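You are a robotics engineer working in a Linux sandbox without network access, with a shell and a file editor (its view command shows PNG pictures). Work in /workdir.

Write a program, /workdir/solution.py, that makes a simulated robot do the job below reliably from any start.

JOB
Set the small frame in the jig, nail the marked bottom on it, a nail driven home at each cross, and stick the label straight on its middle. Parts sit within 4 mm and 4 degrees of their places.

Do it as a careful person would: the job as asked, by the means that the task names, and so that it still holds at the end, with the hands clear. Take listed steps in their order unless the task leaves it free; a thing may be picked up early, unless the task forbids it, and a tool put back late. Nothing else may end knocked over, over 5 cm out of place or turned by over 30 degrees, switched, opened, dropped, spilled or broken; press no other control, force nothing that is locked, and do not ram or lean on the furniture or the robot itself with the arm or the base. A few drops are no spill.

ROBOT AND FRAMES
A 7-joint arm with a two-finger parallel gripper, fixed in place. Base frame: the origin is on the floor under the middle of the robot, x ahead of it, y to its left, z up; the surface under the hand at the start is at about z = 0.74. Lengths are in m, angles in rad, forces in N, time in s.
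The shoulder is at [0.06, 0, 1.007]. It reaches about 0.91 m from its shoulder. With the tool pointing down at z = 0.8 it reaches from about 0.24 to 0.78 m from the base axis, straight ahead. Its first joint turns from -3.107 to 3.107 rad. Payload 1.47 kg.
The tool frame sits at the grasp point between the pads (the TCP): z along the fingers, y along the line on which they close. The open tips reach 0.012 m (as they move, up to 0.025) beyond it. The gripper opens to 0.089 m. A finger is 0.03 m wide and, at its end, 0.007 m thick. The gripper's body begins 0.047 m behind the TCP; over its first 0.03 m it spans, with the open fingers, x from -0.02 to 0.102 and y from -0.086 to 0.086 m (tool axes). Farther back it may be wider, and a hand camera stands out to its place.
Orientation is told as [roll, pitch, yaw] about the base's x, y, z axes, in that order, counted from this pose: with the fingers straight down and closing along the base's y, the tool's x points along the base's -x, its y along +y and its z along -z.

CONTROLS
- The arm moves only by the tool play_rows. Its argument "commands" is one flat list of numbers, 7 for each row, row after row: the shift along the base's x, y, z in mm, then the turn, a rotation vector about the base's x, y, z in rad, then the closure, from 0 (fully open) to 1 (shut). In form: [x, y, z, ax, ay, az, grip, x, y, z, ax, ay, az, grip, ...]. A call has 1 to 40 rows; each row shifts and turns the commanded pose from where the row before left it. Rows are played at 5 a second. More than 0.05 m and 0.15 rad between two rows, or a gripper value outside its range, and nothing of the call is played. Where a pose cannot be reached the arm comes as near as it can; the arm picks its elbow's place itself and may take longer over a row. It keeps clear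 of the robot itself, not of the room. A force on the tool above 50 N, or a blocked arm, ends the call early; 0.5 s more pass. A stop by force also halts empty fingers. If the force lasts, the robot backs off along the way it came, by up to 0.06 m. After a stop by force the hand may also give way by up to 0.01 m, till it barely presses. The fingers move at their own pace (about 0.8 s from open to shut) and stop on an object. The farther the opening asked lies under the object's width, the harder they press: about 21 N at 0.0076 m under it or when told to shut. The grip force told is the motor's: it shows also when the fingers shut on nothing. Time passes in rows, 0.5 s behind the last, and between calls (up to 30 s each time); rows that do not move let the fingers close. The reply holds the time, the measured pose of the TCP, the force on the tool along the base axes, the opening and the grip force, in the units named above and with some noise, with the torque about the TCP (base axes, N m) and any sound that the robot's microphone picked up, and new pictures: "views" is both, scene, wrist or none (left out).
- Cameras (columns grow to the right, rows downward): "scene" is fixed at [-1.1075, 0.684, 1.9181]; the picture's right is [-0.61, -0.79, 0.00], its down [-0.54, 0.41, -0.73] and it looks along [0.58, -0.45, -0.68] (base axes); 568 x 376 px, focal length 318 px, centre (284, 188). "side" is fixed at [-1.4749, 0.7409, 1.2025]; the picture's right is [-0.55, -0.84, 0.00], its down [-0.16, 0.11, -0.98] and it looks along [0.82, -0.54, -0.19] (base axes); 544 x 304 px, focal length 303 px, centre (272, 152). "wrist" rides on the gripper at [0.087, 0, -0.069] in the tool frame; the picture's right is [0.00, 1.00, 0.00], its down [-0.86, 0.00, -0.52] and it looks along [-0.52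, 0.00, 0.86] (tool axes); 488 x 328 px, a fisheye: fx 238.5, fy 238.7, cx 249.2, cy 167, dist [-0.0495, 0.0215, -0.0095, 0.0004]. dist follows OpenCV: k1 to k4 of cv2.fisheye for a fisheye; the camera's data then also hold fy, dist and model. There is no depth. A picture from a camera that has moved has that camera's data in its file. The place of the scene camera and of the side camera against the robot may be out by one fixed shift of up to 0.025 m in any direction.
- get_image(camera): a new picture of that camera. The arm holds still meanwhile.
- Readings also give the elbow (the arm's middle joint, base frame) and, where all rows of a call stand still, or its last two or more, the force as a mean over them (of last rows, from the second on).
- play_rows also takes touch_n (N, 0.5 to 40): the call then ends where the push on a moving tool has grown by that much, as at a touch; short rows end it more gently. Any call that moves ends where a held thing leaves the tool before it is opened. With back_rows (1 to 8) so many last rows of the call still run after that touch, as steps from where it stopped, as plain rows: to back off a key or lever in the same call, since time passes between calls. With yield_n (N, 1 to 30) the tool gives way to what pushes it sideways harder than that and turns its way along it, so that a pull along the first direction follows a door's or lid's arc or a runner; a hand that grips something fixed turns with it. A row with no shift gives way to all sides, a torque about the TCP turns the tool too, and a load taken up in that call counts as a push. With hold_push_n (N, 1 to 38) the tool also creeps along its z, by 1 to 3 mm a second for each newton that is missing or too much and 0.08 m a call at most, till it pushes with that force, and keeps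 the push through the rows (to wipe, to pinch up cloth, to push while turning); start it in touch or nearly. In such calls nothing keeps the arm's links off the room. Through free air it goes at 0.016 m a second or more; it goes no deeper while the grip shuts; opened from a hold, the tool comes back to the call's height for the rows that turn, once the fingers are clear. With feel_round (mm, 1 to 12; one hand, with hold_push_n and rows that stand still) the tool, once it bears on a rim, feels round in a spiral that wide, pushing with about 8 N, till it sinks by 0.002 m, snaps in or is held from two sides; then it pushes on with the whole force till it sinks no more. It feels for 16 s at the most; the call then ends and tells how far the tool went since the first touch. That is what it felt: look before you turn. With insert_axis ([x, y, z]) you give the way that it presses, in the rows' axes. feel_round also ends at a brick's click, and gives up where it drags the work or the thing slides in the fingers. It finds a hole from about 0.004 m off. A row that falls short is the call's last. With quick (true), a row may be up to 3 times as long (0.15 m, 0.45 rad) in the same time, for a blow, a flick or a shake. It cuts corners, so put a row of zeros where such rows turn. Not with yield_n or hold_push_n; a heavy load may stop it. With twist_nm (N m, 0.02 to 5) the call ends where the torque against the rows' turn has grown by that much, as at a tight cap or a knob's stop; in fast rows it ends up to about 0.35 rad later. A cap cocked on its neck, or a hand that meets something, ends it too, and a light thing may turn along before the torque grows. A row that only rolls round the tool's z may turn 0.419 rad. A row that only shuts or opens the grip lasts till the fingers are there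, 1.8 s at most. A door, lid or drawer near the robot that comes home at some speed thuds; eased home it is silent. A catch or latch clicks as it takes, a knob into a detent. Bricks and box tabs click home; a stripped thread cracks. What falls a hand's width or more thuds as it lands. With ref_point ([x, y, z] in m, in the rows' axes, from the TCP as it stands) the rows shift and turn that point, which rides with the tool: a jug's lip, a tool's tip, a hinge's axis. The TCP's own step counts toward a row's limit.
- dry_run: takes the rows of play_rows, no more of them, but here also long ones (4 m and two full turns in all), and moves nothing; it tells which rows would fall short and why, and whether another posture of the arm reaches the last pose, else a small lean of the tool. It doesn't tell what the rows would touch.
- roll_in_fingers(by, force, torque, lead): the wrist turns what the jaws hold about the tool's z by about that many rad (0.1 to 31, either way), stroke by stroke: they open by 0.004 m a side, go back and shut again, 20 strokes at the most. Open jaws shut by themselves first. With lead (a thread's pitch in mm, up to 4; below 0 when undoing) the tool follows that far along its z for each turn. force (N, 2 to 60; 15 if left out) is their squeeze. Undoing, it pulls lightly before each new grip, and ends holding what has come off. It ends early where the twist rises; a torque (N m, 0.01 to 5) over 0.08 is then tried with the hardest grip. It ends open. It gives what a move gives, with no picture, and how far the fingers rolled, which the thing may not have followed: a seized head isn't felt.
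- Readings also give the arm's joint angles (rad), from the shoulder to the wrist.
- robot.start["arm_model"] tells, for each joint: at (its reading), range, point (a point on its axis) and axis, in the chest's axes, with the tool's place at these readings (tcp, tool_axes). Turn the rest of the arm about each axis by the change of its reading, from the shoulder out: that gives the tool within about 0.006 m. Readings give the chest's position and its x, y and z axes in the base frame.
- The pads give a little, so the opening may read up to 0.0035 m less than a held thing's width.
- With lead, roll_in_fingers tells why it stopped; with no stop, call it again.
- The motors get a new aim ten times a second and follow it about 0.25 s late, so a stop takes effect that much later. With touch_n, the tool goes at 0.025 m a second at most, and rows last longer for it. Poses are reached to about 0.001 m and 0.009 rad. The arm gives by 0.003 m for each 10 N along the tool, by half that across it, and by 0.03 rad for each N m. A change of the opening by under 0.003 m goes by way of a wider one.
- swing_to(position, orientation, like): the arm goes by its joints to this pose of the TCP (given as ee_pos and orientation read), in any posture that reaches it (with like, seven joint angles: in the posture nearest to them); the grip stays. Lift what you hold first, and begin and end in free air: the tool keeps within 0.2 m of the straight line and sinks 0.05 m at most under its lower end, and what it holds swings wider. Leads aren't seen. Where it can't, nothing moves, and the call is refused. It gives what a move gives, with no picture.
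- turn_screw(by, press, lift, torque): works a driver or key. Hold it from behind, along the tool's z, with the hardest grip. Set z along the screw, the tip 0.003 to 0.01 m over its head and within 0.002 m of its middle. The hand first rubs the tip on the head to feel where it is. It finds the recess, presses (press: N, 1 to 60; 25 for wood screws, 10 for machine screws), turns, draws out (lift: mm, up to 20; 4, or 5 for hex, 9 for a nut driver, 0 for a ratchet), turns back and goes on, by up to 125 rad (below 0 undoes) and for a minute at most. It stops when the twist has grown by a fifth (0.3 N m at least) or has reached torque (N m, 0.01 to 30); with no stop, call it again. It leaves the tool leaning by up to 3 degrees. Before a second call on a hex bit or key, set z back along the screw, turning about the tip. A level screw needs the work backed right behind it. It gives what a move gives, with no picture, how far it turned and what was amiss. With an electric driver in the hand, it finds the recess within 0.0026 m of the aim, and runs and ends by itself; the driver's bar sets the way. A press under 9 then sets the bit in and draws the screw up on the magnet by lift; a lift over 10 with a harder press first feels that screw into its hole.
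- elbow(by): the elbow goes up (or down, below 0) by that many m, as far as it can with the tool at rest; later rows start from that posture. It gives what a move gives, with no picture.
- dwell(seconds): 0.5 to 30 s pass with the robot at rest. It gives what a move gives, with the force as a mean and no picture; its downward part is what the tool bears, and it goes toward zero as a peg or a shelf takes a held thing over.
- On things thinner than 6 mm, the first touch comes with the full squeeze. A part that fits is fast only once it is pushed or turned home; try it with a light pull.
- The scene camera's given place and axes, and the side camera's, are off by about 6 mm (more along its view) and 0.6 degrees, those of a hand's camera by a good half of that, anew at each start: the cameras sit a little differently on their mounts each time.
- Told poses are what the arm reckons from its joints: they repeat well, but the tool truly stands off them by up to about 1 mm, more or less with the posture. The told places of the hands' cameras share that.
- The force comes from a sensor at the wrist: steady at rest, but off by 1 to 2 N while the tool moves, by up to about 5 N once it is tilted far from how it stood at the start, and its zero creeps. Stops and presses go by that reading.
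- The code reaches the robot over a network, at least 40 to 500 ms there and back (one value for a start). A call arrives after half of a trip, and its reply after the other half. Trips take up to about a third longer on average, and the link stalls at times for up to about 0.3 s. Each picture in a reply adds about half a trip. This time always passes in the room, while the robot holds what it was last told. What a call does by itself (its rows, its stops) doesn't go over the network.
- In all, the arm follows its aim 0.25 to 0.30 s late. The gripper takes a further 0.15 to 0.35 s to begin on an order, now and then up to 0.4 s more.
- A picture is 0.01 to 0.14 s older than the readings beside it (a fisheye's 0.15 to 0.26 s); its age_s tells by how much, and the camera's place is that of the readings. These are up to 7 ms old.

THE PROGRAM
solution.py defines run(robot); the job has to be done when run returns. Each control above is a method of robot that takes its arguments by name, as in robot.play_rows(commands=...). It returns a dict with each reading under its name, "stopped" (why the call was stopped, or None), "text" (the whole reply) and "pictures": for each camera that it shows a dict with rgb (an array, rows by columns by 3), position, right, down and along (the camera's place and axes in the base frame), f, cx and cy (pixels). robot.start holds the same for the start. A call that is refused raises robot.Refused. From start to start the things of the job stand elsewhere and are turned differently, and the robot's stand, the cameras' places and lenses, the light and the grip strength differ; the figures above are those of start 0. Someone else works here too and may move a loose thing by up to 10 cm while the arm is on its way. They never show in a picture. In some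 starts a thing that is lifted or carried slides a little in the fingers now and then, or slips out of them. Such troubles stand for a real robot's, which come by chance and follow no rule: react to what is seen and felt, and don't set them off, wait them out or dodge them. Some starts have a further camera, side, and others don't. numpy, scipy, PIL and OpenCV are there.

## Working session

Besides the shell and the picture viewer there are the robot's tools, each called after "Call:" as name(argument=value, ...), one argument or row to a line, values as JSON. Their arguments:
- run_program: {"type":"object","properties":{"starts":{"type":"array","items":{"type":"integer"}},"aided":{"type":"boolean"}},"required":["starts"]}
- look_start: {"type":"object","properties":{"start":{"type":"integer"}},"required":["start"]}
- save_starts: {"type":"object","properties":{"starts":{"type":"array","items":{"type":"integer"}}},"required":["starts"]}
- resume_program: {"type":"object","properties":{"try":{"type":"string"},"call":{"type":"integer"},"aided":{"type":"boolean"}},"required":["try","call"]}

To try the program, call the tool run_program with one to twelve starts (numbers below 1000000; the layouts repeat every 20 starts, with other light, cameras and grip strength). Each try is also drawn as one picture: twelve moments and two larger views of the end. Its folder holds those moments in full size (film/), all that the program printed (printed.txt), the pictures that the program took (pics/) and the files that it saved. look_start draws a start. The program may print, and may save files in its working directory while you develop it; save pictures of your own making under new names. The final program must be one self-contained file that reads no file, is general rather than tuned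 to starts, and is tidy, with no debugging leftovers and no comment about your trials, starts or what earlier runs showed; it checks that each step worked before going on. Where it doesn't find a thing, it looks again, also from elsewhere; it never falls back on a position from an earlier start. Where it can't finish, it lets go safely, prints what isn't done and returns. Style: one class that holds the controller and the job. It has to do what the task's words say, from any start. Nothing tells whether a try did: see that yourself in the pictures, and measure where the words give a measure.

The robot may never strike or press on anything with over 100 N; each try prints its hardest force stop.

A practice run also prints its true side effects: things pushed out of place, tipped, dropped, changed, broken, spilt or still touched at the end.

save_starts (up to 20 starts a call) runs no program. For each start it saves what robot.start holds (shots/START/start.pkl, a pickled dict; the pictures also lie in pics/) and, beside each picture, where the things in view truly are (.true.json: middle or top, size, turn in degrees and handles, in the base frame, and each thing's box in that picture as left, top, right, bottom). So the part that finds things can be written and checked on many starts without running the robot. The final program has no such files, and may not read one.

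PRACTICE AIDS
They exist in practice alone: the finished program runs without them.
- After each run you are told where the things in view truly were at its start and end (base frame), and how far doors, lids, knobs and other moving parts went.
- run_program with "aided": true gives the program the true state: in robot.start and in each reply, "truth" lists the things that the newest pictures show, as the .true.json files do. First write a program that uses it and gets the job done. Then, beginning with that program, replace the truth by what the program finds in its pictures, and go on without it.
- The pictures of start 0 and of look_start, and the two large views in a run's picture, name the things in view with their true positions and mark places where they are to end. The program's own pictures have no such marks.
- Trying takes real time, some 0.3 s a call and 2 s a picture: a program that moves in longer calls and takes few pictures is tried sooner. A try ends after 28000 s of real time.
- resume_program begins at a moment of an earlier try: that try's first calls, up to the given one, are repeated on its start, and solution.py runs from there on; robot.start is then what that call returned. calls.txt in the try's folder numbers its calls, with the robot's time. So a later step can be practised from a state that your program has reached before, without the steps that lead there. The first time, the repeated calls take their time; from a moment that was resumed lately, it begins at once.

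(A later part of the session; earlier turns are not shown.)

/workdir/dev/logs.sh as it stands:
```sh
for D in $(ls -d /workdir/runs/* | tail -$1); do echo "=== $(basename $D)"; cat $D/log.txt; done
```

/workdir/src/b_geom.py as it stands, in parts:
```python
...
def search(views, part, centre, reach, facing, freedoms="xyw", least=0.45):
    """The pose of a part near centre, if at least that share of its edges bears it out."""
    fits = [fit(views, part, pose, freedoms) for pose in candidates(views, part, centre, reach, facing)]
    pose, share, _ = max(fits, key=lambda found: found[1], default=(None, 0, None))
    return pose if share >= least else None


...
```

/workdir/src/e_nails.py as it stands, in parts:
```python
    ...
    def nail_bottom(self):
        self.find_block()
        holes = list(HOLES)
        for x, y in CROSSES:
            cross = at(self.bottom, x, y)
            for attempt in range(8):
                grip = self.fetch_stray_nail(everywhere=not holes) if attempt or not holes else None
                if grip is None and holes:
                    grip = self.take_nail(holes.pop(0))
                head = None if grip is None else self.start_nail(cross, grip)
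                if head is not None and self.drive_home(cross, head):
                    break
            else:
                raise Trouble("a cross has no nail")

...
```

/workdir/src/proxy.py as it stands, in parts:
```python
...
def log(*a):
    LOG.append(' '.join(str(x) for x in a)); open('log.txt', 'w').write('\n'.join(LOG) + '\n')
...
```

```bash
cd /workdir; bash dev/logs.sh 12 | grep "RES\|===" | sed 's/RES //; s/start_nail/sn/; s/drive_home/dh/; s/ calls//; s/hand\[.*//' | cut -c1-100
```

```text
=== 089_start0
parts 110 204.8
sn 34 t286 -> ok w12.0 g0 (-80.8,56.8,815.0) t3 [0.802, 0.828] 
dh 95 t433 -> False w0.0 g0 None
  stray (61.7,53.0,804.1) (65.3,58.8,804.1)
lift_by_head 17 t473 -> None w0.0 g17 None
  stray (65.3,58.8,804.1) (75.3,58.4,804.1)
lift_by_head 17 t511 -> None w0.0 g18 None
  stray (75.3,58.4,804.1) (67.1,59.8,804.1)
lift_by_head 17 t543 -> None w0.0 g17 None
  stray (67.1,59.8,804.1) (66.4,59.9,804.1)
lift_by_head 17 t578 -> None w0.0 g17 None
  stray (-29.2,45.4,804.1) (-21.7,50.0,804.1)
lift_by_head 17 t612 -> None w0.0 g17 None
  stray (-21.7,50.0,804.1) (-13.5,50.5,804.1)
lift_by_head 17 t646 -> None w0.0 g17 None
  stray (-13.5,50.5,804.1) (-10.3,51.2,804.1)
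lift_by_head 17 t682 -> None w0.0 g17 None
  stray (-10.3,51.2,804.1) (-6.1,52.1,804.1)
lift_by_head 17 t716 -> None w0.0 g17 None
  stray (97.4,47.5,804.1) (104.9,46.8,804.1)
lift_by_head 17 t752 -> None w0.0 g17 None
  stray (104.9,46.8,804.1) (105.5,47.5,804.1)
lift_by_head 17 t785 -> None w0.0 g17 None
  stray (105.5,47.5,804.1) (105.5,48.2,804.1)
lift_by_head 17 t818 -> None w0.0 g17 None
  stray (105.5,48.2,804.1) (105.6,49.5,804.1)
lift_by_head 17 t850 -> None w0.0 g17 None
  stray (-13.1,46.7,804.1) None
  stray (-0.6,47.9,804.1) (-7.1,51.2,804.1)
lift_by_head 17 t891 -> None w0.0 g17 None
  stray (-7.1,51.2,804.1) (-3.6,52.5,804.1)
lift_by_head 17 t926 -> None w0.0 g17 None
  stray (-3.6,52.5,804.1) (-6.8,51.8,804.1)
lift_by_head 17 t960 -> None w0.0 g17 None
  stray (-6.8,51.8,804.1) (-9.0,51.9,804.1)
lift_by_head 17 t995 -> None w0.0 g16 None
sn 5 t1022 -> None w3.2 g18 None
  stray (45.5,53.2,804.1) None
  stray (68.1,54.9,804.1) (66.3,59.6,804.1)
lift_by_head 17 t1072 -> None w0.0 g17 None
  stray (66.3,59.6,804.1) (66.6,60.1,804.1)
lift_by_head 17 t1106 -> None w0.0 g17 None
  stray (66.6,60.1,804.1) (66.8,60.0,804.1)
lift_by_head 17 t1140 -> None w0.0 g16 None
  stray (66.8,60.0,804.1) (64.6,59.8,804.1)
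lift_by_head 17 t1173 -> None w0.0 g17 None
  stray (-26.8,46.4,804.1) (-12.3,51.5,804.1)
lift_by_head 17 t1208 -> None w0.0 g17 None
  stray (-12.3,51.5,804.1) (0.9,52.5,804.1)
lift_by_head 17 t1243 -> None w0.0 g17 None
  stray (0.9,52.5,804.1) None
  stray (97.1,50.5,804.1) (105.1,48.8,804.1)
lift_by_head 17 t1287 -> None w0.0 g17 None
  stray (105.1,48.8,804.1) (105.6,49.0,804.1)
lift_by_head 17 t1319 -> None w0.0 g17 None
  stray (105.6,49.0,804.1) (105.6,48.7,804.1)
lift_by_head 17 t1352 -> None w0.0 g17 None
  stray (105.6,48.7,804.1) (105.6,48.5,804.1)
lift_by_head 17 t1384 -> None w0.0 g17 None
  stray (-48.1,45.1,804.1) (-37.3,48.6,804.1)
lift_by_head 17 t1416 -> None w0.0 g18 None
  stray (-37.3,48.6,804.1) (-22.1,50.1,804.1)
lift_by_head 17 t1450 -> None w0.0 g17 None
  stray (-22.1,50.1,804.1) None
  stray (82.2,57.0,804.1) (67.6,59.8,804.1)
lift_by_head 17 t1494 -> None w0.0 g17 None
  stray (67.6,59.8,804.1) (70.4,60.0,804.1)
lift_by_head 17 t1527 -> None w0.0 g17 None
  stray (70.4,60.0,804.1) (64.7,58.8,804.1)
lift_by_head 17 t1564 -> None w0.0 g17 None
  stray (64.7,58.8,804.1) (68.1,59.9,804.1)
lift_by_head 17 t1597 -> None w0.0 g17 None
  stray (-91.1,40.7,804.1) None
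sn 5 t1633 -> None w3.2 g18 (-80.8,54.0,807.0) t2 [0.794, 0.82] 
  stray (69.2,54.7,804.1) (65.6,59.4,804.1)
lift_by_head 17 t1674 -> None w0.0 g17 (79.7,51.9,785.0) t133 [0.775, 0.796] 
  stray (65.6,59.4,804.1) (68.5,60.1,804.1)
lift_by_head 17 t1710 -> None w0.0 g17 None
  stray (68.5,60.1,804.1) (68.7,60.0,804.1)
lift_by_head 17 t1744 -> None w0.0 g17 (79.7,51.9,785.0) t133 [0.775, 0.796] 
  stray (68.7,60.0,804.1) (63.4,59.6,804.1)
lift_by_head 17 t1778 -> None w0.0 g17 None
  stray (55.5,53.7,804.1) (62.4,59.5,804.1)
lift_by_head 17 t1811 -> None w0.0 g17 (79.7,51.9,785.0) t133 [0.775, 0.796] 
  stray (62.4,59.5,804.1) (64.7,59.7,804.1)
lift_by_head 17 t1845 -> None w0.0 g16 None
  stray (64.7,59.7,804.1) (66.0,59.6,804.1)
lift_by_head 17 t1879 -> None w0.0 g17 (79.7,51.9,785.0) t133 [0.775, 0.796] 
  stray (66.0,59.6,804.1) (66.3,60.1,804.1)
lift_by_head 17 t1913 -> None w0.0 g17 None
  stray (41.5,52.6,804.1) (48.0,57.0,804.1)
lift_by_head 17 t1949 -> None w0.0 g17 (79.7,51.9,785.0) t133 [0.775, 0.796] 
  stray (48.0,57.0,804.1) (60.4,58.9,804.1)
lift_by_head 17 t1981 -> None w0.0 g17 (79.7,51.9,785.0) t133 [0.775, 0.796] 
  stray (60.4,58.9,804.1) (65.2,59.9,804.1)
lift_by_head 17 t2015 -> None w0.0 g17 (79.7,51.9,785.0) t133 [0.775, 0.796] 
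  stray (65.2,59.9,804.1) (66.0,59.8,804.1)
lift_by_head 17 t2050 -> None w0.0 g17 None
  stray (-47.1,45.0,804.1) (-32.9,49.6,804.1)
lift_by_head 17 t2084 -> None w0.0 g17 None
  stray (-32.9,49.6,804.1) (-16.2,51.1,804.1)
lift_by_head 17 t2118 -> None w0.0 g17 None
  stray (-16.2,51.1,804.1) (-6.4,52.1,804.1)
lift_by_head 17 t2153 -> None w0.0 g17 None
  stray (-6.4,52.1,804.1) (-5.7,52.2,804.1)
lift_by_head 17 t2187 -> None w0.0 g17 None
  stray (97.7,49.0,804.1) (105.2,48.4,804.1)
lift_by_head 17 t2222 -> None w0.0 g17 None
  stray (105.2,48.4,804.1) (105.7,49.6,804.1)
lift_by_head 17 t2255 -> None w0.0 g17 None
  stray (105.7,49.6,804.1) (105.8,50.4,804.1)
lift_by_head 17 t2287 -> None w0.0 g17 None
  stray (105.8,50.4,804.1) (105.7,49.6,804.1)
lift_by_head 17 t2320 -> None w0.0 g17 None
  stray (-28.8,45.9,804.1) (-19.0,50.4,804.1)
lift_by_head 18 t2353 -> None w0.0 g17 None
  stray (-19.0,50.4,804.1) (-8.8,51.9,804.1)
lift_by_head 17 t2388 -> None w0.0 g17 None
  stray (-8.8,51.9,804.1) (-6.1,52.5,804.1)
lift_by_head 17 t2422 -> None w0.0 g17 None
  stray (-6.1,52.5,804.1) (-7.9,52.6,804.1)
lift_by_head 17 t2457 -> None w0.0 g17 None
  stray (82.2,56.5,804.1) (75.8,58.7,804.1)
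lift_by_head 17 t2494 -> None w0.0 g17 (80.5,52.6,786.0) t138 [0.775, 0.797] 
  stray (75.8,58.7,804.1) (69.2,59.9,804.1)
lift_by_head 17 t2526 -> None w0.0 g17 None
  stray (69.2,59.9,804.1) (64.4,59.2,804.1)
lift_by_head 17 t2560 -> None w0.0 g17 None
  stray (64.4,59.2,804.1) (63.7,59.7,804.1)
lift_by_head 17 t2594 -> None w0.0 g17 None
  stray (-15.3,47.5,804.1) (-3.7,52.0,804.1)
lift_by_head 17 t2628 -> None w0.0 g17 None
  stray (-3.7,52.0,804.1) (-3.1,52.6,804.1)
lift_by_head 17 t2663 -> None w0.0 g17 None
  stray (-3.1,52.6,804.1) (-6.4,52.4,804.1)
lift_by_head 17 t2698 -> None w0.0 g17 None
  stray (-6.4,52.4,804.1) (-1.6,52.9,804.1)
lift_by_head 17 t2733 -> None w0.0 g17 None
sn 5 t2761 -> None w3.2 g18 (-75.8,54.7,807.0) t25 [0.795, 0.82] 
  stray (40.1,52.9,804.1) (45.1,57.0,804.1)
lift_by_head 17 t2804 -> None w0.0 g17 (63.5,55.4,753.0) t88 [0.75, 0.756] 
  stray (45.1,57.0,804.1) (57.9,58.8,804.1)
lift_by_head 17 t2836 -> None w0.0 g17 (63.5,55.4,753.0) t88 [0.75, 0.756] 
  stray (57.9,58.8,804.1) (61.8,59.4,804.1)
lift_by_head 17 t2870 -> None w0.0 g17 (63.5,55.4,753.0) t88 [0.75, 0.756] 
  stray (61.8,59.4,804.1) (61.5,59.5,804.1)
lift_by_head 17 t2904 -> None w0.0 g17 (63.5,55.4,753.0) t88 [0.75, 0.756] 
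  stray (70.5,55.5,804.1) (67.7,59.9,804.1)
lift_by_head 17 t2938 -> None w0.0 g18 (63.5,55.4,753.0) t88 [0.75, 0.756] 
  stray (67.7,59.9,804.1) (61.3,59.5,804.1)
lift_by_head 17 t2972 -> None w0.0 g17 (63.5,55.4,753.0) t88 [0.75, 0.756] 
  stray (61.3,59.5,804.1) (70.7,60.0,804.1)
lift_by_head 17 t3006 -> None w0.0 g16 (63.5,55.4,753.0) t88 [0.75, 0.756] 
  stray (70.7,60.0,804.1) (57.8,59.4,804.1)
lift_by_head 17 t3040 -> None w0.0 g17 (63.5,55.4,753.0) t88 [0.75, 0.756] 
  stray (54.0,54.2,804.1) (60.4,59.5,804.1)
lift_by_head 17 t3074 -> None w0.0 g16 (63.5,55.4,753.0) t88 [0.75, 0.756] 
  stray (60.4,59.5,804.1) (60.6,59.5,804.1)
lift_by_head 17 t3108 -> None w0.0 g17 (63.5,55.4,753.0) t88 [0.75, 0.756] 
  stray (60.6,59.5,804.1) (63.9,59.6,804.1)
lift_by_head 17 t3143 -> None w0.0 g17 (63.5,55.4,753.0) t88 [0.75, 0.756] 
  stray (63.9,59.6,804.1) (61.0,58.0,804.1)
lift_by_head 17 t3179 -> None w0.0 g18 (63.5,55.4,753.0) t88 [0.75, 0.756] 
  stray (-50.0,46.2,804.1) (-33.0,51.3,804.1)
lift_by_head 17 t3212 -> None w0.0 g17 None
  stray (-33.0,51.3,804.1) (-35.8,50.5,804.1)
lift_by_head 17 t3246 -> None w0.0 g18 None
  stray (-35.8,50.5,804.1) (-20.5,51.5,804.1)
lift_by_head 17 t3281 -> None w0.0 g17 None
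  stray (-20.5,51.5,804.1) (-11.2,52.5,804.1)
lift_by_head 17 t3315 -> None w0.0 g17 None
  stray (-88.2,43.2,804.1) None
  stray (27.0,52.5,804.1) None
  stray (83.2,57.0,804.1) (69.7,59.9,804.1)
lift_by_head 17 t3368 -> None w0.0 g17 (63.5,55.4,753.0) t88 [0.75, 0.756] 
  stray (69.7,59.9,804.1) None
  stray (-69.9,44.4,804.1) None
  stray (-31.2,47.5,804.1) (-17.5,51.9,804.1)
lift_by_head 17 t3419 -> None w0.0 g18 None
  stray (-17.5,51.9,804.1) (-19.3,51.4,804.1)
lift_by_head 17 t3454 -> None w0.0 g17 None
  stray (-19.3,51.4,804.1) (-5.4,53.2,804.1)
lift_by_head 17 t3488 -> None w0.0 g17 None
  stray (-5.4,53.2,804.1) (-10.7,52.5,804.1)
lift_by_head 17 t3522 -> None w0.0 g17 None
sn 4 t3545 -> None w0.0 g17 None
  stray (30.0,52.8,804.1) (46.0,57.7,804.1)
lift_by_head 17 t3590 -> None w0.0 g17 (63.5,55.4,753.0) t88 [0.75, 0.756] 
  stray (46.0,57.7,804.1) (57.9,59.1,804.1)
lift_by_head 17 t3623 -> None w0.0 g17 (63.5,55.4,753.0) t88 [0.75, 0.756] 
  stray (57.9,59.1,804.1) (61.2,59.3,804.1)
lift_by_head 17 t3657 -> None w0.0 g17 (63.5,55.4,753.0) t88 [0.75, 0.756] 
  stray (61.2,59.3,804.1) (63.4,59.5,804.1)
lift_by_head 17 t3691 -> None w0.0 g17 (63.5,55.4,753.0) t88 [0.75, 0.756] 
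  stray (45.3,53.5,804.1) (52.6,58.8,804.1)
lift_by_head 17 t3725 -> None w0.0 g17 (63.5,55.4,753.0) t88 [0.75, 0.756] 
  stray (52.6,58.8,804.1) (58.4,59.2,804.1)
lift_by_head 17 t3758 -> None w0.0 g17 (63.5,55.4,753.0) t88 [0.75, 0.756] 
  stray (58.4,59.2,804.1) (60.7,59.4,804.1)
lift_by_head 17 t3792 -> None w0.0 g17 (63.5,55.4,753.0) t88 [0.75, 0.756] 
  stray (60.7,59.4,804.1) (62.5,59.7,804.1)
lift_by_head 17 t3828 -> None w0.0 g17 (63.5,55.4,753.0) t88 [0.75, 0.756] 
  stray (65.4,54.7,804.1) (68.3,60.0,804.1)
lift_by_head 17 t3861 -> None w0.0 g17 (63.5,55.4,753.0) t88 [0.75, 0.756] 
  stray (68.3,60.0,804.1) (61.9,59.6,804.1)
lift_by_head 17 t3896 -> None w0.0 g17 (63.5,55.4,753.0) t88 [0.75, 0.756] 
  stray (61.9,59.6,804.1) (67.3,60.1,804.1)
lift_by_head 17 t3929 -> None w0.0 g17 (63.5,55.4,753.0) t88 [0.75, 0.756] 
  stray (67.3,60.1,804.1) (59.4,59.4,804.1)
lift_by_head 17 t3963 -> None w0.0 g17 (63.5,55.4,753.0) t88 [0.75, 0.756] 
  stray (-101.9,30.9,804.1) (-105.4,21.0,804.1)
lift_by_head 17 t3997 -> None w0.0 g18 None
  stray (-105.4,21.0,804.1) (-105.8,7.2,804.1)
lift_by_head 17 t4028 -> None w0.0 g17 None
  stray (-105.8,7.2,804.1) (-105.2,-9.1,804.1)
lift_by_head 17 t4061 -> None w0.0 g17 None
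  stray (-105.2,-9.1,804.1) (-104.9,-13.9,804.1)
lift_by_head 17 t4093 -> None w0.0 g17 None
  stray (-55.0,45.9,804.1) (-38.0,52.2,804.1)
lift_by_head 17 t4124 -> None w0.0 g17 None
  stray (-38.0,52.2,804.1) (-24.2,52.9,804.1)
lift_by_head 17 t4158 -> None w0.0 g16 None
  stray (-24.2,52.9,804.1) None
  stray (-86.7,43.6,804.1) None
  stray (83.2,57.0,804.1) (69.5,55.1,804.1)
lift_by_head 17 t4213 -> None w0.0 g18 (63.5,55.4,753.0) t88 [0.75, 0.756] 
  stray (69.5,55.1,804.1) (64.2,55.0,804.1)
lift_by_head 17 t4247 -> None w0.0 g17 (63.5,55.4,753.0) t88 [0.75, 0.756] 
  stray (64.2,55.0,804.1) (62.5,54.2,804.1)
lift_by_head 17 t4279 -> None w0.0 g17 None
  stray (62.5,54.2,804.1) None
  stray (-24.6,47.9,804.1) (-34.1,51.9,804.1)
lift_by_head 17 t4322 -> None w0.0 g17 None
  stray (-34.1,51.9,804.1) None
  stray (-37.2,47.1,804.1) (-33.2,51.9,804.1)
lift_by_head 17 t4365 -> None w0.0 g17 None
  stray (-33.2,51.9,804.1) None
  stray (13.9,52.0,804.1) None
sn 5 t4410 -> None w3.2 g18 None
  stray (-39.6,52.4,804.1) (-26.8,52.9,804.1)
lift_by_head 17 t4457 -> None w0.0 g17 None
  stray (-26.8,52.9,804.1) (-14.6,52.8,804.1)
lift_by_head 17 t4494 -> None w0.0 g17 None
  stray (-14.6,52.8,804.1) (-20.4,53.2,804.1)
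lift_by_head 17 t4528 -> None w0.0 g17 None
  stray (-20.4,53.2,804.1) (-27.1,53.0,804.1)
lift_by_head 17 t4565 -> None w0.0 g18 None
  stray (-6.0,52.7,804.1) (12.3,53.6,804.1)
lift_by_head 17 t4599 -> None w0.0 g18 None
  stray (12.3,53.6,804.1) (20.1,53.8,804.1)
lift_by_head 17 t4633 -> None w0.0 g18 None
  stray (20.1,53.8,804.1) (27.4,53.5,804.1)
lift_by_head 17 t4667 -> None w0.0 g17 None
  stray (27.4,53.5,804.1) (19.2,53.9,804.1)
lift_by_head 17 t4702 -> None w0.0 g17 None
  stray (-21.6,52.2,804.1) None
  stray (49.1,53.3,804.1) None
  stray (83.1,53.9,804.1) (67.1,54.4,804.1)
lift_by_head 17 t4754 -> None w0.0 g17 (63.5,55.4,753.0) t88 [0.75, 0.756] 
  stray (67.1,54.4,804.1) (56.9,53.3,804.1)
lift_by_head 17 t4788 -> None w0.0 g17 None
  stray (56.9,53.3,804.1) (61.2,53.5,804.1)
lift_by_head 17 t4822 -> None w0.0 g17 None
  stray (61.2,53.5,804.1) None
  stray (11.7,52.9,804.1) None
  stray (31.4,53.0,804.1) (17.1,53.0,804.1)
lift_by_head 17 t4874 -> None w0.0 g17 None
  stray (17.1,53.0,804.1) (24.9,52.7,804.1)
lift_by_head 17 t4908 -> None w0.0 g18 None
  stray (24.9,52.7,804.1) (21.6,53.1,804.1)
lift_by_head 17 t4942 -> None w0.0 g17 None
  stray (21.6,53.1,804.1) (21.4,53.1,804.1)
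lift_by_head 17 t4976 -> None w0.0 g17 None
  stray (67.6,54.2,804.1) None
  stray (164.1,-10.2,740.7) (161.7,-8.9,740.7)
lift_by_head 13 t5026 -> ok w3.6 g18 None
TROUBLE the arm does not reach where it has to go
peel_label -1 t5115 [329.5 120.   57.1] y16.9 t30 [0.84, 0.879] hand [  0.4 -12.4  40.2] 0.0004
lay_label None t5133 [ 0.3 -9.9  1.1] y-3.1 t0 [0.804, 0.805] hand [ 1.  -1.5 57.7] 0.0101
press_label None t5189 [-0.4 -7.8  1.1] y-3.1 t0 [0.804, 0.805] hand [-0.3  7.6 98.6] 0.0
=== 089_start1
parts 111 193.6
sn 25 t257 -> ok w12.0 g0 (-81.9,55.1,814.0) t5 [0.801, 0.828] 
dh 113 t414 -> True w0.0 g23 None
sn 24 t463 -> ok w12.0 g0 (-0.5,55.8,815.0) t4 [0.801, 0.828] 
dh 103 t605 -> True w0.0 g22 None
sn 26 t656 -> ok w12.0 g0 (82.2,56.5,814.0) t4 [0.801, 0.827] 
TROUBLE a nail does not go home
peel_label None t933 [324.7 158.5  13. ] y21.9 t0 [0.815, 0.816] hand [  0.5 -16.3  93.2] 0.026
peel_label -1 t997 [334.6 131.7  56. ] y21.9 t34 [0.838, 0.88] hand [ -0.4 -11.   39.5] 0.0004
lay_label None t1015 [ -1.5 -26.9  10. ] y-0.1 t82 [0.783, 0.844] hand [-1.7 10.5 43.1] 0.01
press_label None t1068 [-2.2  4.9 56. ] y-0.1 t75 [0.825, 0.893] hand [-2.8 -5.2 43.8] 0.0004
=== 089_start11
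parts 112 196.2
sn 34 t271 -> ok w12.1 g0 (-82.9,53.9,813.0) t4 [0.8, 0.827] 
TROUBLE a nail does not go home
peel_label None t406 [295.5 120.2  12.6] y-27.0 t0 [0.815, 0.816] hand [ 1.8 15.9 94.2] 0.0259
peel_label 1 t466 [282.5  92.2  55.6] y-27.0 t35 [0.838, 0.88] hand [ 0.5  8.8 41.5] 0.0004
lay_label None t483 [ -2.6 -12.6  15.6] y1.0 t44 [0.795, 0.842] hand [ 2.   4.6 43.1] 0.0101
press_label None t537 [  5.4 -19.6 -13.3] y262.0 t14 [0.778, 0.801] hand [ 34.  -11.3  99.9] 0.0
=== 089_start12
parts 116 202.3
TROUBLE the arm does not reach where it has to go
peel_label 1 t310 [238.6 123.2  55.8] y-26.9 t33 [0.839, 0.88] hand [-0.5 11.  40. ] 0.0004
lay_label None t327 [-0.3 -0.1  0.9] y0.1 t0 [0.804, 0.805] hand [ 0.3 10.3 61.9] 0.0101
press_label None t385 [-0.3 -0.1  0.9] y0.1 t0 [0.804, 0.805] hand [-0.   0.4 98.6] 0.0
=== 089_start2
parts 111 182.5
sn 23 t240 -> ok w12.0 g0 (-68.3,61.8,805.0) t94 [0.802, 0.808] 
dh 7 t251 -> False w0.0 g22 (-68.3,61.8,805.0) t94 [0.802, 0.808] 
sn 25 t307 -> ok w12.0 g0 (-69.0,62.5,805.0) t94 [0.802, 0.808] 
dh 63 t389 -> True w0.0 g22 None
sn 22 t435 -> ok w12.0 g0 (1.0,54.6,815.0) t3 [0.802, 0.828] 
dh 23 t466 -> True w0.0 g23 (2.4,40.4,805.0) t88 [0.803, 0.808] 
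TROUBLE the nail block is not where it was seen
peel_label -1 t590 [313.7  95.4  52.6] y13.8 t40 [0.833, 0.878] hand [ 0.8 -8.9 40.9] 0.0004
lay_label None t606 [ 2.2 -1.1  2.7] y0.8 t0 [0.804, 0.808] hand [ 1.4 -9.8 61.2] 0.01
press_label None t659 [ 2.2 -1.1  0.7] y0.8 t0 [0.804, 0.805] hand [ 2.2  0.9 99.4] 0.0
=== 089_start260
parts 112 181.2
sn 3 t210 -> None w0.0 g16 None
  stray (-29.0,42.3,804.9) (-27.8,42.1,804.9)
lift_by_head 13 t240 -> ok w3.5 g17 (-26.4,41.4,810.0) t87 [0.807, 0.813] 
regrip_at_edge 18 t270 -> ok w3.1 g17 (110.6,-49.3,814.0) t5 [0.801, 0.828] 
sn 38 t320 -> ok w12.1 g0 None
dh 154 t518 -> True w0.0 g16 None
sn 34 t575 -> ok w12.1 g0 (1.2,60.5,815.0) t4 [0.802, 0.829] 
dh 58 t646 -> True w0.0 g16 None
sn 34 t702 -> ok w12.1 g0 (83.2,57.5,814.0) t2 [0.801, 0.827] 
TROUBLE a nail does not go home
peel_label -1 t866 [328.7 120.9  53.3] y18.0 t34 [0.836, 0.878] hand [ 1.3 -9.7 42.6] 0.0004
lay_label None t882 [  2.2 -23.6   8.3] y2.0 t75 [0.783, 0.842] hand [ 1.7  8.4 46.4] 0.0101
press_label None t932 [ 4.3  1.1 52.3] y0.0 t84 [0.825, 0.888] hand [ 4.9 -1.8 47. ] 0.0004
=== 089_start3
parts 114 211.3
sn 27 t283 -> ok w12.0 g0 (-81.5,55.1,814.0) t4 [0.801, 0.827] 
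TROUBLE a nail does not go home
peel_label None t441 [331.4 102.7  11.8] y8.4 t0 [0.813, 0.816] hand [  0.5 -16.1  93.6] 0.026
peel_label None t460 [331.4 102.7  11.8] y8.4 t0 [0.813, 0.816] hand [  0.7 -16.8  93.9] 0.026
peel_label None t479 [331.4 102.7  11.8] y8.4 t0 [0.813, 0.816] hand [  0.3 -15.4  93.7] 0.026
peel_label None t498 [331.4 102.7  11.8] y8.4 t0 [0.813, 0.816] hand [ -0.2 -15.6  94.4] 0.026
TROUBLE the label does not come off the feeder
=== 089_start4
parts 110 204.1
sn 27 t274 -> ok w11.9 g0 (-82.3,55.0,814.0) t4 [0.801, 0.827] 
dh 120 t454 -> True w0.0 g23 None
sn 23 t504 -> ok w11.9 g0 (0.4,55.7,815.0) t4 [0.801, 0.828] 
dh 70 t612 -> True w0.0 g0 (1.9,43.0,805.0) t88 [0.803, 0.808] 
sn 28 t668 -> ok w11.9 g0 (81.1,55.8,814.0) t4 [0.801, 0.827] 
dh 117 t845 -> True w0.0 g22 None
sn 23 t894 -> ok w11.9 g0 (-82.2,-53.9,815.0) t4 [0.801, 0.828] 
dh 24 t931 -> True w0.0 g23 None
sn 26 t985 -> ok w11.9 g0 (0.5,-53.2,815.0) t4 [0.802, 0.828] 
dh 71 t1088 -> True w0.0 g23 None
sn 30 t1146 -> ok w11.9 g0 (82.5,-53.1,815.0) t3 [0.802, 0.828] 
dh 23 t1182 -> True w0.0 g23 None
peel_label -1 t1261 [265.1  72.7  54.9] y-17.0 t34 [0.837, 0.879] hand [ -0.2 -11.1  41. ] 0.0003
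lay_label None t1278 [-0.  -0.4  0.9] y0.0 t0 [0.804, 0.805] hand [ -0.6 -10.3  62.3] 0.0099
press_label None t1334 [0.7 0.3 0.9] y0.0 t0 [0.804, 0.805] hand [ 1.  -0.2 99.4] 0.0
=== 089_start5
parts 114 222.0
sn 24 t291 -> ok w12.2 g0 (-81.0,55.2,815.0) t5 [0.801, 0.828] 
TROUBLE a nail does not go home
peel_label -1 t505 [350.5  69.   54.8] y13.9 t34 [0.837, 0.879] hand [  1.5 -10.2  40.7] 0.0004
lay_label None t523 [  2.4 -23.8   8.8] y0.9 t75 [0.783, 0.842] hand [ 2.4  8.  44.7] 0.0099
press_label None t582 [ 3.9  3.1 55.8] y-0.1 t76 [0.826, 0.892] hand [ 2.6 -4.  44.4] 0.0004
=== 089_start6
parts 112 190.5
sn 22 t248 -> ok w12.0 g0 (-83.6,55.6,815.0) t3 [0.802, 0.828] 
TROUBLE a nail does not go home
peel_label -1 t423 [282.  109.9  54.6] y5.1 t39 [0.836, 0.881] hand [-0.5 -8.5 40.5] 0.0004
TROUBLE the arm does not reach where it has to go
=== 089_start7
parts 111 221.5
sn 32 t307 -> ok w12.0 g0 None
dh 178 t598 -> False w0.0 g23 None
sn 27 t669 -> ok w12.0 g0 (-68.4,55.8,806.0) t90 [0.803, 0.808] 
dh 7 t682 -> False w0.0 g23 (-68.4,55.8,806.0) t90 [0.803, 0.808] 
  stray (-70.1,55.9,804.9) (-70.3,55.9,804.9)
lift_by_head 17 t727 -> None w0.0 g22 None
  stray (-70.3,55.9,804.9) (-70.1,55.9,804.9)
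lift_by_head 13 t759 -> ok w3.2 g25 (-68.4,54.4,810.0) t73 [0.804, 0.817] 
regrip_at_edge 18 t798 -> ok w3.2 g25 None
sn 24 t840 -> ok w12.0 g0 (-74.8,55.1,806.0) t92 [0.803, 0.809] 
dh 7 t853 -> False w0.0 g23 (-74.8,55.1,806.0) t92 [0.803, 0.809] 
  stray (-74.2,55.5,804.9) (-73.5,56.0,804.9)
lift_by_head 17 t896 -> None w0.0 g23 None
  stray (-73.5,56.0,804.9) (-73.2,56.1,804.9)
lift_by_head 17 t934 -> None w0.0 g23 (-76.9,62.9,804.0) t92 [0.802, 0.807] 
  stray (-73.2,56.1,804.9) (-66.9,62.6,804.9)
lift_by_head 17 t970 -> None w0.0 g22 (-76.9,62.9,803.0) t87 [0.8, 0.806] 
  stray (-66.9,62.6,804.9) (-66.6,62.6,804.9)
lift_by_head 17 t1007 -> None w0.0 g23 (-77.6,62.1,802.0) t87 [0.799, 0.805] 
sn 34 t1082 -> ok w12.0 g0 (-77.6,62.1,802.0) t85 [0.799, 0.806] 
dh 126 t1288 -> True w0.0 g23 None
sn 30 t1353 -> ok w12.0 g0 (1.6,55.0,813.0) t3 [0.8, 0.826] 
dh 151 t1599 -> True w0.0 g23 None
sn 33 t1668 -> ok w12.0 g0 None
dh 166 t1938 -> True w0.0 g22 None
sn 35 t2010 -> ok w12.0 g0 (-81.2,-53.1,816.0) t4 [0.803, 0.829] 
TROUBLE the arm does not reach where it has to go
peel_label 1 t2147 [273.3  63.7  55.3] y-32.7 t34 [0.838, 0.879] hand [ 0.7 10.9 40.4] 0.0005
lay_label None t2165 [-0.1 -0.5  1.3] y0.3 t0 [0.804, 0.805] hand [ 0.7  9.6 61.8] 0.01
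press_label None t2230 [-0.8  0.2  0.3] y0.3 t0 [0.804, 0.805] hand [-0.3 -0.2 99.9] 0.0
=== 089_start8
parts 113 198.4
sn 22 t257 -> ok w12.0 g0 (-83.4,56.9,815.0) t4 [0.802, 0.828] 
TROUBLE a nail does not go home
peel_label -1 t454 [269.7  40.2  54.7] y-11.4 t39 [0.835, 0.88] hand [ 0.1 -9.7 40.8] 0.0003
lay_label None t470 [  0.3 -24.9   9.7] y-0.4 t79 [0.784, 0.843] hand [ 0.8  9.2 43.9] 0.0101
press_label None t524 [ 4.5  3.  54.7] y-0.4 t85 [0.822, 0.894] hand [ 4.7 -3.2 45.6] 0.0003
```

```bash
cd /workdir; cat > dev/w.sh <<'E'
# w.sh RUNDIR FROM TO [width]: compact lines by call number
grep -v "   fit\|   search" /workdir/runs/$1/log.txt | sed 's/ q\[[^]]*\] stopped in row/ STOP/; s/: the force on the tool changed.*/ touch/; s/the arm was blocked.*measured one/BLOCKED/; s/get_image//; s/<nail_bottom//; s/<fetch_stray_nail//; s/start_nail/sn/; s/press_down<drive_home/pd/; s/drive_home/dh/' | awk -v a=$2 -v b=$3 '($1+0>=a && $1+0<=b)' | cut -c1-${4:-100}
E
bash dev/w.sh 089_start3 118 215 105
```

```text
118 locate<find_block   | frame(-0.3,0.6,775.0) y180 t0 | bottom(0.4,1.3,801.0) y-1 t0 | label(332.2,100.
119 find_block t221 T(273.5,-54.8,894.6) F(0.1,-0.1,-0.2) w0.0 g20
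120 find_block   | frame(-0.3,0.6,775.0) y180 t0 | bottom(0.4,1.3,801.0) y-1 t0 | label(332.2,100.7,816.0
121 find_block t227 T(204.1,-22.1,894.3) F(0.1,-0.2,0.1) w0.0 g20
122 find_block   | frame(-0.3,0.6,775.0) y180 t0 | bottom(0.4,1.3,801.0) y-1 t0 | label(332.2,100.7,816.0
123 take_nail t229 T(204.1,-22.0,894.4) F(0.0,-0.2,0.1) w12.0 g0
124 take_nail t230 T(204.1,-22.0,894.4) F(0.1,-0.2,0.0) w12.0 g0
125 take_nail t232 T(206.2,-4.9,841.3) F(0.4,-0.1,-0.0) w12.0 g0
126 still_lies<take_nail   | frame(-0.3,0.6,775.0) y180 t0 | bottom(0.4,1.3,801.0) y-1 t0 | label(332.2,1
127 take_nail t234 T(205.8,-5.9,801.4) F(0.3,-0.2,0.1) w12.0 g0
128 take_nail t236 T(206.0,-3.9,800.7) F(0.3,-0.3,0.1) w12.0 g0
129 take_nail t237 T(206.0,-4.0,800.6) F(0.3,-0.3,0.1) w3.2 g22
130 take_nail t238 T(206.0,-4.0,800.6) F(0.3,-0.3,0.2) w3.2 g22
131 take_nail t240 T(206.5,-4.2,816.1) F(0.3,-0.3,0.0) w3.2 g22
132 sn t243 T(-78.6,55.7,854.8) F(0.2,-0.2,-0.1) w3.2 g22
133 sn t244 T(-78.4,55.7,854.8) F(0.2,-0.2,0.1) w3.2 g22
134 touch<sn t248 T(-78.4,56.4,843.8) F(0.2,-0.1,0.4) w3.2 g22 STOP 13 touch
135 touch<sn t249 T(-78.5,56.3,843.8) F(0.0,-0.2,0.5) w3.2 g22
136 sn t250 T(-78.4,55.4,843.7) F(0.2,0.5,2.0) w3.2 g22
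137 sn t251 T(-78.5,55.5,843.6) F(0.5,-0.7,4.0) w3.2 g22
138 sn t253 T(-78.5,55.5,843.5) F(0.7,-0.1,6.8) w3.2 g22
139 sn t254 T(-78.5,55.9,843.4) F(0.8,-1.9,7.3) w3.2 g22
140 sn t256 T(-78.6,55.8,843.4) F(0.8,-1.3,8.1) w3.2 g22
141 sn t257 T(-78.7,56.6,843.3) F(0.9,-2.6,8.8) w3.2 g21
142 sn t258 T(-78.8,56.6,843.3) F(0.9,-2.5,8.8) w3.2 g22
143 sn t260 T(-78.7,56.6,843.3) F(-0.1,-1.9,10.0) w3.2 g22
144 sn t261 T(-78.7,56.6,843.3) F(-0.1,-1.7,9.9) w3.2 g22
145 sn t262 T(-78.6,56.9,842.1) F(0.1,-2.8,10.0) w3.2 g22
146 sn t264 T(-78.6,56.9,842.0) F(0.1,-2.8,9.8) w3.2 g22
147 sn t265 T(-78.6,56.8,841.8) F(0.2,-2.8,11.4) w3.2 g22
148 sn t267 T(-78.6,56.8,841.7) F(0.1,-2.7,11.1) w3.2 g22
149 sn t268 T(-78.7,57.3,841.5) F(-0.5,-4.6,11.6) w3.2 g22
150 sn t269 T(-78.6,57.1,841.3) F(-0.6,-3.8,12.6) w3.2 g22
151 sn t271 T(-78.6,57.1,841.1) F(-0.7,-3.7,12.5) w3.2 g22
152 sn t272 T(-78.6,57.0,841.0) F(-0.7,-3.6,12.7) w3.2 g22
153 sn t273 T(-78.5,56.9,840.8) F(-0.8,-2.5,13.8) w3.2 g22
154 sn t277 T(-78.5,57.1,840.4) F(-0.7,-2.8,13.1) w3.2 g22
155 sn t279 T(-78.5,56.3,840.4) F(0.2,-0.1,0.1) w12.0 g0
156 sn t280 T(-78.5,56.3,840.5) F(0.1,-0.3,-0.0) w12.0 g0
157 sn t282 T(-75.9,55.4,872.5) F(-0.0,-0.3,-0.1) w12.0 g0
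158 nail_bottom t283 T(-76.0,55.5,872.2) F(0.2,-0.2,-0.1) w12.0 g0 n(-81.5,55.1,814.0)t4z0.801
159 dh t285 T(-82.2,57.1,860.3) F(-0.3,0.0,-0.3) w12.0 g0 n(-81.5,55.1,814.0)t4z0.801
160 dh t287 T(-82.2,57.1,860.3) F(-0.2,-0.0,-0.2) w0.0 g21 n(-81.5,55.1,814.0)t4z0.801
161 dh t288 T(-82.2,57.0,860.3) F(-0.3,0.0,-0.2) w0.0 g20 n(-81.5,55.1,814.0)t4z0.801
162 dh t289 T(-82.0,59.5,858.1) F(-0.0,-0.1,-0.3) w0.0 g20 n(-81.5,55.1,814.0)t4z0.801
163 touch<dh t292 T(-82.2,59.7,851.6) F(-0.0,-0.3,0.5) w0.0 g21 STOP 10 touch
164 touch<dh t293 T(-82.2,59.7,851.6) F(-0.1,-0.2,0.2) w0.0 g20 n(-81.5,55.1,814.0)t5z0.801
165 pd t295 T(-82.2,59.7,851.2) F(-0.3,-0.1,3.3) w0.0 g20 e-0.4 n(-81.5,55.1,814.0)t5z0.801
166 pd t296 T(-82.2,58.8,850.2) F(-0.2,-0.9,9.0) w0.0 g20 e1.6 n(-82.2,54.4,817.0)t1z0.804
167 pd t297 T(-82.1,58.8,848.1) F(0.1,0.6,11.3) w0.0 g20 e4.6 n(-82.2,54.4,816.0)t1z0.802
168 pd t299 T(-82.0,59.6,844.8) F(0.1,1.8,14.1) w0.0 g21 e6.5 n(-81.5,53.7,815.0)t7z0.802
169 pd t300 T(-82.1,59.7,842.6) F(-0.8,0.8,18.1) w0.0 g20 e9.9 n(-81.5,53.7,813.0)t8z0.8
170 pd t302 T(-82.1,59.5,840.4) F(0.0,2.0,21.7) w0.0 g20 e13.2 n(-81.5,53.7,811.0)t8z0.798
171 pd t303 T(-82.0,60.2,840.1) F(-0.2,-1.0,29.3) w0.0 g20 e18.4 n(-81.5,53.7,811.0)t10z0.798
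172 pd t304 T(-82.0,60.0,837.0) F(-0.4,0.5,32.6) w0.0 g20 e20.8 n(-81.5,53.7,808.0)t10z0.795
173 pd t306 T(-82.0,59.0,835.3) F(-0.2,-0.2,36.5) w0.0 g21 e24.6 n(-82.2,53.0,806.0)t10z0.793
174 pd t307 T(-82.2,59.2,833.4) F(-0.0,0.1,38.4) w0.0 g20 e28.2 n(-82.2,53.0,804.0)t11z0.791
175 pd t308 T(-82.1,59.1,832.9) F(0.2,-0.8,40.8) w0.0 g20 e31.3 n(-82.2,53.0,804.0)t11z0.79
176 pd t310 T(-82.2,59.2,832.4) F(0.3,-0.9,41.3) w0.0 g20 e33.0 n(-82.2,53.0,803.0)t11z0.79
177 pd t311 T(-82.0,59.2,832.0) F(0.3,-0.5,40.6) w0.0 g20 e33.2 n(-82.2,53.0,803.0)t11z0.789
178 pd t313 T(-82.0,58.8,831.5) F(-0.1,1.1,40.8) w0.0 g20 e32.9 n(-81.5,52.3,802.0)t10z0.789
179 pd t314 T(-82.4,58.8,830.7) F(0.2,-0.6,41.3) w0.0 g20 e32.8 n(-81.5,52.3,802.0)t11z0.789
180 pd t315 T(-82.3,58.8,830.2) F(0.2,-0.3,40.6) w0.0 g20 e32.9 n(-81.5,52.3,801.0)t10z0.788
181 pd t317 T(-82.1,58.3,829.7) F(0.3,0.7,40.7) w0.0 g21 e32.7 n(-81.5,52.3,801.0)t10z0.788
182 pd t318 T(-82.1,58.3,829.2) F(-0.3,-0.7,41.4) w0.0 g20 e32.9 n(-81.5,52.3,801.0)t10z0.787
183 pd t320 T(-82.1,58.1,828.5) F(-0.8,-0.7,40.5) w0.0 g21 e32.8 n(-82.3,51.6,800.0)t10z0.786
184 pd t321 T(-82.1,58.0,828.4) F(0.1,0.0,41.3) w0.0 g20 e32.9 n(-82.3,51.6,800.0)t10z0.786
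185 pd t322 T(-82.1,58.0,828.4) F(0.0,-0.2,41.4) w0.0 g19 e33.7 n(-82.3,51.6,800.0)t10z0.786
186 pd t325 T(-82.2,56.1,828.5) F(-0.3,5.3,3.6) w0.0 g21 e34.1 n(-82.3,50.2,800.0)t9z0.787
187 dh t326 T(-82.2,50.4,850.3) F(-0.4,-0.2,-3.9) w0.0 g18 n(-82.3,44.5,822.0)t7z0.808
188 dh t327 T(-82.0,53.4,856.9) F(0.2,-0.1,-2.9) w0.0 g19 n(-81.5,48.1,828.0)t7z0.815
189 dh t328 T(-82.3,54.6,858.3) F(0.2,-0.1,-2.7) w0.0 g19 n(-82.3,48.8,830.0)t7z0.816
190 touch<dh t330 T(-81.4,55.0,850.3) F(0.7,-0.4,-2.6) w0.0 g18 STOP 5 touch
191 touch<dh t331 T(-81.8,54.6,849.6) F(0.5,-0.1,-2.6) w0.0 g19 n(-81.5,48.1,821.0)t7z0.808
192 pd t333 T(-81.5,53.7,846.3) F(0.6,0.2,-2.3) w0.0 g19 e-4.0 n(-80.8,47.4,818.0)t6z0.804
193 pd t334 T(-81.5,53.0,842.0) F(0.1,2.8,-1.7) w0.0 g20 e-4.9 n(-80.8,47.4,813.0)t5z0.8
194 pd t336 T(-82.1,52.9,837.7) F(-0.8,3.3,-0.8) w0.0 g20 e-3.6 n(-82.3,47.4,809.0)t4z0.795
195 pd t337 T(-82.0,54.0,833.8) F(-1.2,5.5,0.2) w0.0 g20 e-2.0 n(-81.5,48.1,805.0)t4z0.792
196 pd t338 T(-82.2,55.5,829.6) F(-0.4,6.8,1.6) w0.0 g20 e-0.7 n(-81.5,49.5,800.0)t6z0.787
197 pd t340 T(-82.0,56.3,829.3) F(0.8,0.5,10.2) w0.0 g21 e4.5 n(-81.5,49.5,800.0)t8z0.787
198 pd t341 T(-82.0,56.5,829.1) F(0.1,-1.6,18.4) w0.0 g20 e9.8 n(-82.3,50.2,800.0)t9z0.787
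199 pd t342 T(-82.0,56.4,828.8) F(0.2,-0.1,23.3) w0.0 g20 e15.0 n(-82.3,50.2,800.0)t9z0.787
200 pd t344 T(-82.1,56.4,828.4) F(0.7,-2.1,30.3) w0.0 g20 e20.2 n(-82.3,50.2,800.0)t9z0.786
201 pd t345 T(-82.1,56.3,828.4) F(0.7,-1.9,37.8) w0.0 g20 e25.7 n(-82.3,50.2,799.0)t9z0.786
202 pd t347 T(-82.0,56.3,828.3) F(-0.2,-1.8,39.1) w0.0 g20 e31.1 n(-82.3,50.2,799.0)t9z0.786
203 pd t349 T(-82.2,55.6,828.9) F(-1.1,7.5,0.2) w0.0 g19 e32.8 n(-81.5,49.5,800.0)t7z0.787
204 dh t350 T(-81.7,50.2,853.3) F(-0.1,-0.2,-3.6) w0.0 g19 n(-81.6,43.8,824.0)t7z0.811
205 dh t351 T(-82.0,58.1,857.0) F(0.1,-1.0,-2.7) w0.0 g19 n(-81.5,52.3,828.0)t8z0.815
206 dh t353 T(-81.7,58.6,857.4) F(0.9,-3.6,-3.0) w0.0 g20 n(-81.5,52.3,829.0)t9z0.815
207 touch<dh t354 T(-81.4,58.7,856.8) F(1.8,-2.4,-2.4) w0.0 g20 STOP 2 touch
208 touch<dh t355 T(-81.5,59.1,856.6) F(1.9,-3.5,-2.3) w0.0 g20 n(-81.5,52.3,828.0)t10z0.814
209 pd t356 T(-81.0,58.7,854.0) F(1.1,-2.0,-2.0) w0.0 g20 e-2.8 n(-80.8,51.6,825.0)t9z0.812
210 pd t358 T(-81.0,58.4,848.3) F(0.9,-1.4,-2.1) w0.0 g20 e-5.6 n(-80.8,51.6,819.0)t9z0.806
211 pd t359 T(-80.5,57.7,842.4) F(0.5,-0.7,-0.2) w0.0 g19 e-6.0 n(-80.8,51.6,814.0)t8z0.8
212 pd t360 T(-81.1,57.0,837.5) F(-1.1,0.1,-2.1) w0.0 g20 e-5.3 n(-81.5,50.9,809.0)t7z0.795
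213 pd t362 T(-81.9,56.8,831.7) F(-1.9,-0.1,-1.6) w0.0 g20 e-5.6 n(-81.5,50.9,803.0)t7z0.79
214 pd t363 T(-81.8,57.9,829.1) F(-1.1,-1.0,2.6) w0.0 g20 e-2.7 n(-81.5,50.9,800.0)t9z0.787
215 pd t365 T(-81.7,58.3,829.0) F(0.3,-2.8,9.9) w0.0 g20 e2.7 n(-81.5,52.3,800.0)t9z0.787
```

```bash
cd /workdir; cat > dev/drv.py <<'E'
import re,sys,glob
N=int(sys.argv[2]); M=int(sys.argv[3]) if len(sys.argv)>3 else 9
for d in sorted(glob.glob(f'/workdir/runs/{sys.argv[1]}*')):
    L=open(d+'/log.txt').read().split('\n'); k=0
    for i,l in enumerate(L):
        if l.startswith('RES start_nail') and '-> ok' in l:
            k+=1
            if k>M: break
            out=[]
            for m in L[i+1:i+40]:
                if m.startswith('RES'): break
                if 'press_down' in m or ('touch<drive' in m and 'stopped' not in m):
                    T=[float(x) for x in re.search(r'T\(([^)]*)\)',m).group(1).split(',')]; F=[float(x) for x in re.search(r'F\(([^)]*)\)',m).group(1).split(',')]
                    ns=[([float(x) for x in a.split(',')],t,z) for a,t,z in re.findall(r' n\(([^)]*)\)t(\d+)z([\d.]+)',m)]
                    if not ns: continue
                    n,t,z=min(ns,key=lambda q:abs(q[0][0]-T[0])+abs(q[0][1]-T[1]))
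                    out.append(f"[{T[1]-n[1]:.1f} F{F[1]:.1f},{F[2]:.0f} t{t} d{804-float(z)*1e3:.0f} p{float(z)*1e3+25.6-(T[2]-25.2):.0f}]")
                    if len(out)>=N: break
            print(d[-7:].strip('_sta'),k,''.join(out))
E
python3 dev/drv.py 089 6 6
```

```text
rt0 1 [4.2 F-0.2,1 t4 d2 p1][3.9 F0.2,4 t3 d2 p1][3.9 F-0.0,9 t4 d3 p0][4.0 F0.5,12 t2 d1 p6][4.0 F1.7,15 t4 d2 p7][4.8 F1.3,18 t4 d4 p7]
rt1 1 [3.9 F0.8,0 t5 d3 p-0][3.8 F1.0,4 t5 d3 p0][4.2 F2.0,10 t4 d2 p0][3.8 F2.6,15 t6 d2 p1][4.3 F2.1,15 t4 d3 p5][4.5 F2.2,19 t4 d4 p6]
rt1 2 [4.0 F0.1,0 t4 d3 p-0][3.8 F0.7,3 t4 d3 p0][5.0 F1.0,10 t6 d2 p0][5.0 F2.2,14 t8 d2 p1][5.0 F3.2,17 t9 d4 p1][5.5 F2.3,21 t11 d6 p2]
rt1 3 [4.3 F0.1,1 t4 d3 p1][3.8 F0.8,3 t3 d3 p1][4.2 F1.7,8 t3 d3 p1][4.7 F1.3,11 t2 d1 p6][5.0 F2.1,15 t4 d2 p8][4.8 F1.8,18 t4 d4 p7]
rt11 1 [4.4 F-0.2,1 t4 d4 p-0][4.4 F-0.3,4 t4 d4 p0][3.9 F-0.8,10 t5 d4 p1][5.2 F0.2,13 t4 d2 p6][5.9 F1.1,18 t4 d3 p6][6.1 F1.0,22 t5 d6 p6]
rt2 1 [-2.0 F0.1,0 t94 d2 p6][-2.1 F0.1,0 t94 d2 p6]
rt2 2 [4.3 F0.2,0 t4 d3 p-0][4.5 F0.1,4 t5 d3 p0][4.2 F1.3,11 t4 d2 p0][5.3 F1.5,15 t3 d2 p1][5.6 F1.2,19 t5 d4 p2][5.4 F1.5,23 t5 d6 p2]
rt2 3 [4.9 F0.2,1 t4 d2 p0][4.7 F0.4,4 t4 d3 p-0][5.3 F1.1,11 t3 d1 p2][7.0 F0.6,13 t39 d1 p8][7.7 F0.3,0 t88 d1 p20][7.5 F0.9,2 t88 d1 p24]
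rt260 1 
rt260 2 [3.4 F0.3,2 t5 d0 p-0][3.4 F0.4,4 t6 d0 p-0][3.4 F1.0,9 t6 d1 p-0][3.1 F1.5,13 t8 d2 p-0][3.9 F1.9,16 t9 d4 p0][3.7 F1.8,20 t11 d6 p1]
rt260 3 [4.7 F-0.0,0 t2 d3 p-0][4.6 F0.1,3 t2 d3 p0][4.6 F0.7,9 t3 d3 p0][5.2 F1.0,12 t2 d2 p4][5.6 F2.2,15 t4 d2 p6][6.0 F1.2,19 t5 d5 p5]
rt3 1 [4.6 F-0.2,0 t5 d3 p0][4.6 F-0.1,3 t5 d3 p1][4.4 F-0.9,9 t1 d0 p5][4.4 F0.6,11 t1 d2 p5][5.9 F1.8,14 t7 d2 p8][6.0 F0.8,18 t8 d4 p8]
rt4 1 [4.6 F0.1,-0 t5 d3 p0][4.4 F0.6,3 t4 d3 p1][4.3 F0.6,8 t5 d4 p0][4.5 F0.9,12 t3 d2 p5][5.2 F1.3,16 t4 d2 p6][5.0 F1.0,19 t4 d5 p6]
rt4 2 [4.6 F0.4,-0 t4 d3 p-0][4.5 F0.6,3 t4 d3 p-0][5.0 F1.1,9 t5 d1 p1][5.2 F1.5,14 t3 d2 p1][7.7 F-0.4,17 t88 d1 p11][9.3 F0.3,-0 t88 d1 p3]
rt4 3 [3.2 F0.3,0 t4 d3 p0][3.6 F-0.6,3 t5 d3 p1][3.3 F0.4,7 t5 d3 p1][3.2 F-0.3,11 t5 d2 p5][4.2 F1.2,16 t1 d2 p6][4.1 F0.7,19 t1 d5 p6]
rt4 4 [4.1 F0.6,3 t6 d0 p1][3.7 F0.6,4 t7 d0 p1][3.7 F1.4,8 t8 d1 p0]
rt4 5 [4.5 F0.5,2 t4 d0 p1][4.8 F0.7,4 t5 d0 p1][4.3 F1.7,9 t6 d1 p0][5.3 F2.5,14 t11 d2 p1][5.1 F3.4,17 t13 d4 p1][6.4 F2.5,21 t16 d6 p2]
rt4 6 [3.2 F0.1,0 t4 d2 p1][3.1 F0.1,3 t4 d3 p-0][2.8 F1.2,10 t7 d2 p0]
rt5 1 [4.5 F-0.2,1 t5 d3 p-0][5.1 F0.1,4 t5 d3 p0][4.5 F0.6,10 t3 d1 p1][4.6 F1.1,15 t2 d2 p1][4.3 F1.5,19 t3 d4 p1][4.8 F0.9,22 t4 d6 p2]
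rt6 1 [3.9 F0.2,1 t4 d2 p0][3.9 F0.3,4 t4 d3 p-0][4.6 F1.1,10 t3 d2 p0][7.8 F0.6,13 t12 d2 p8][7.5 F-1.4,16 t11 d2 p8][6.5 F-1.1,20 t12 d5 p8]
rt7 1 
rt7 2 [2.7 F-0.2,0 t90 d1 p8][2.8 F-0.1,0 t90 d1 p7]
rt7 3 [3.2 F-0.1,0 t92 d1 p7][3.2 F0.1,0 t92 d1 p7]
rt7 4 [-1.2 F-0.1,0 t85 d5 p-1][-1.6 F0.6,4 t85 d5 p-1][-1.2 F0.2,9 t85 d5 p0][-1.4 F0.5,14 t85 d5 p0][-1.2 F0.5,19 t85 d5 p1][-0.9 F0.4,24 t85 d5 p1]
rt7 5 [4.6 F-0.1,0 t4 d4 p-0][4.4 F0.2,3 t3 d4 p-0][4.3 F0.1,9 t5 d4 p0][4.6 F-0.1,14 t6 d5 p-0][4.3 F0.6,20 t6 d5 p0][4.6 F-0.1,25 t7 d6 p1]
rt7 6 
rt8 1 [3.6 F0.4,3 t4 d0 p0][3.5 F0.2,4 t4 d0 p1][3.7 F1.1,9 t5 d0 p1][4.7 F1.8,14 t7 d2 p0][5.0 F2.0,18 t8 d4 p1][5.0 F1.3,22 t10 d6 p2]
```

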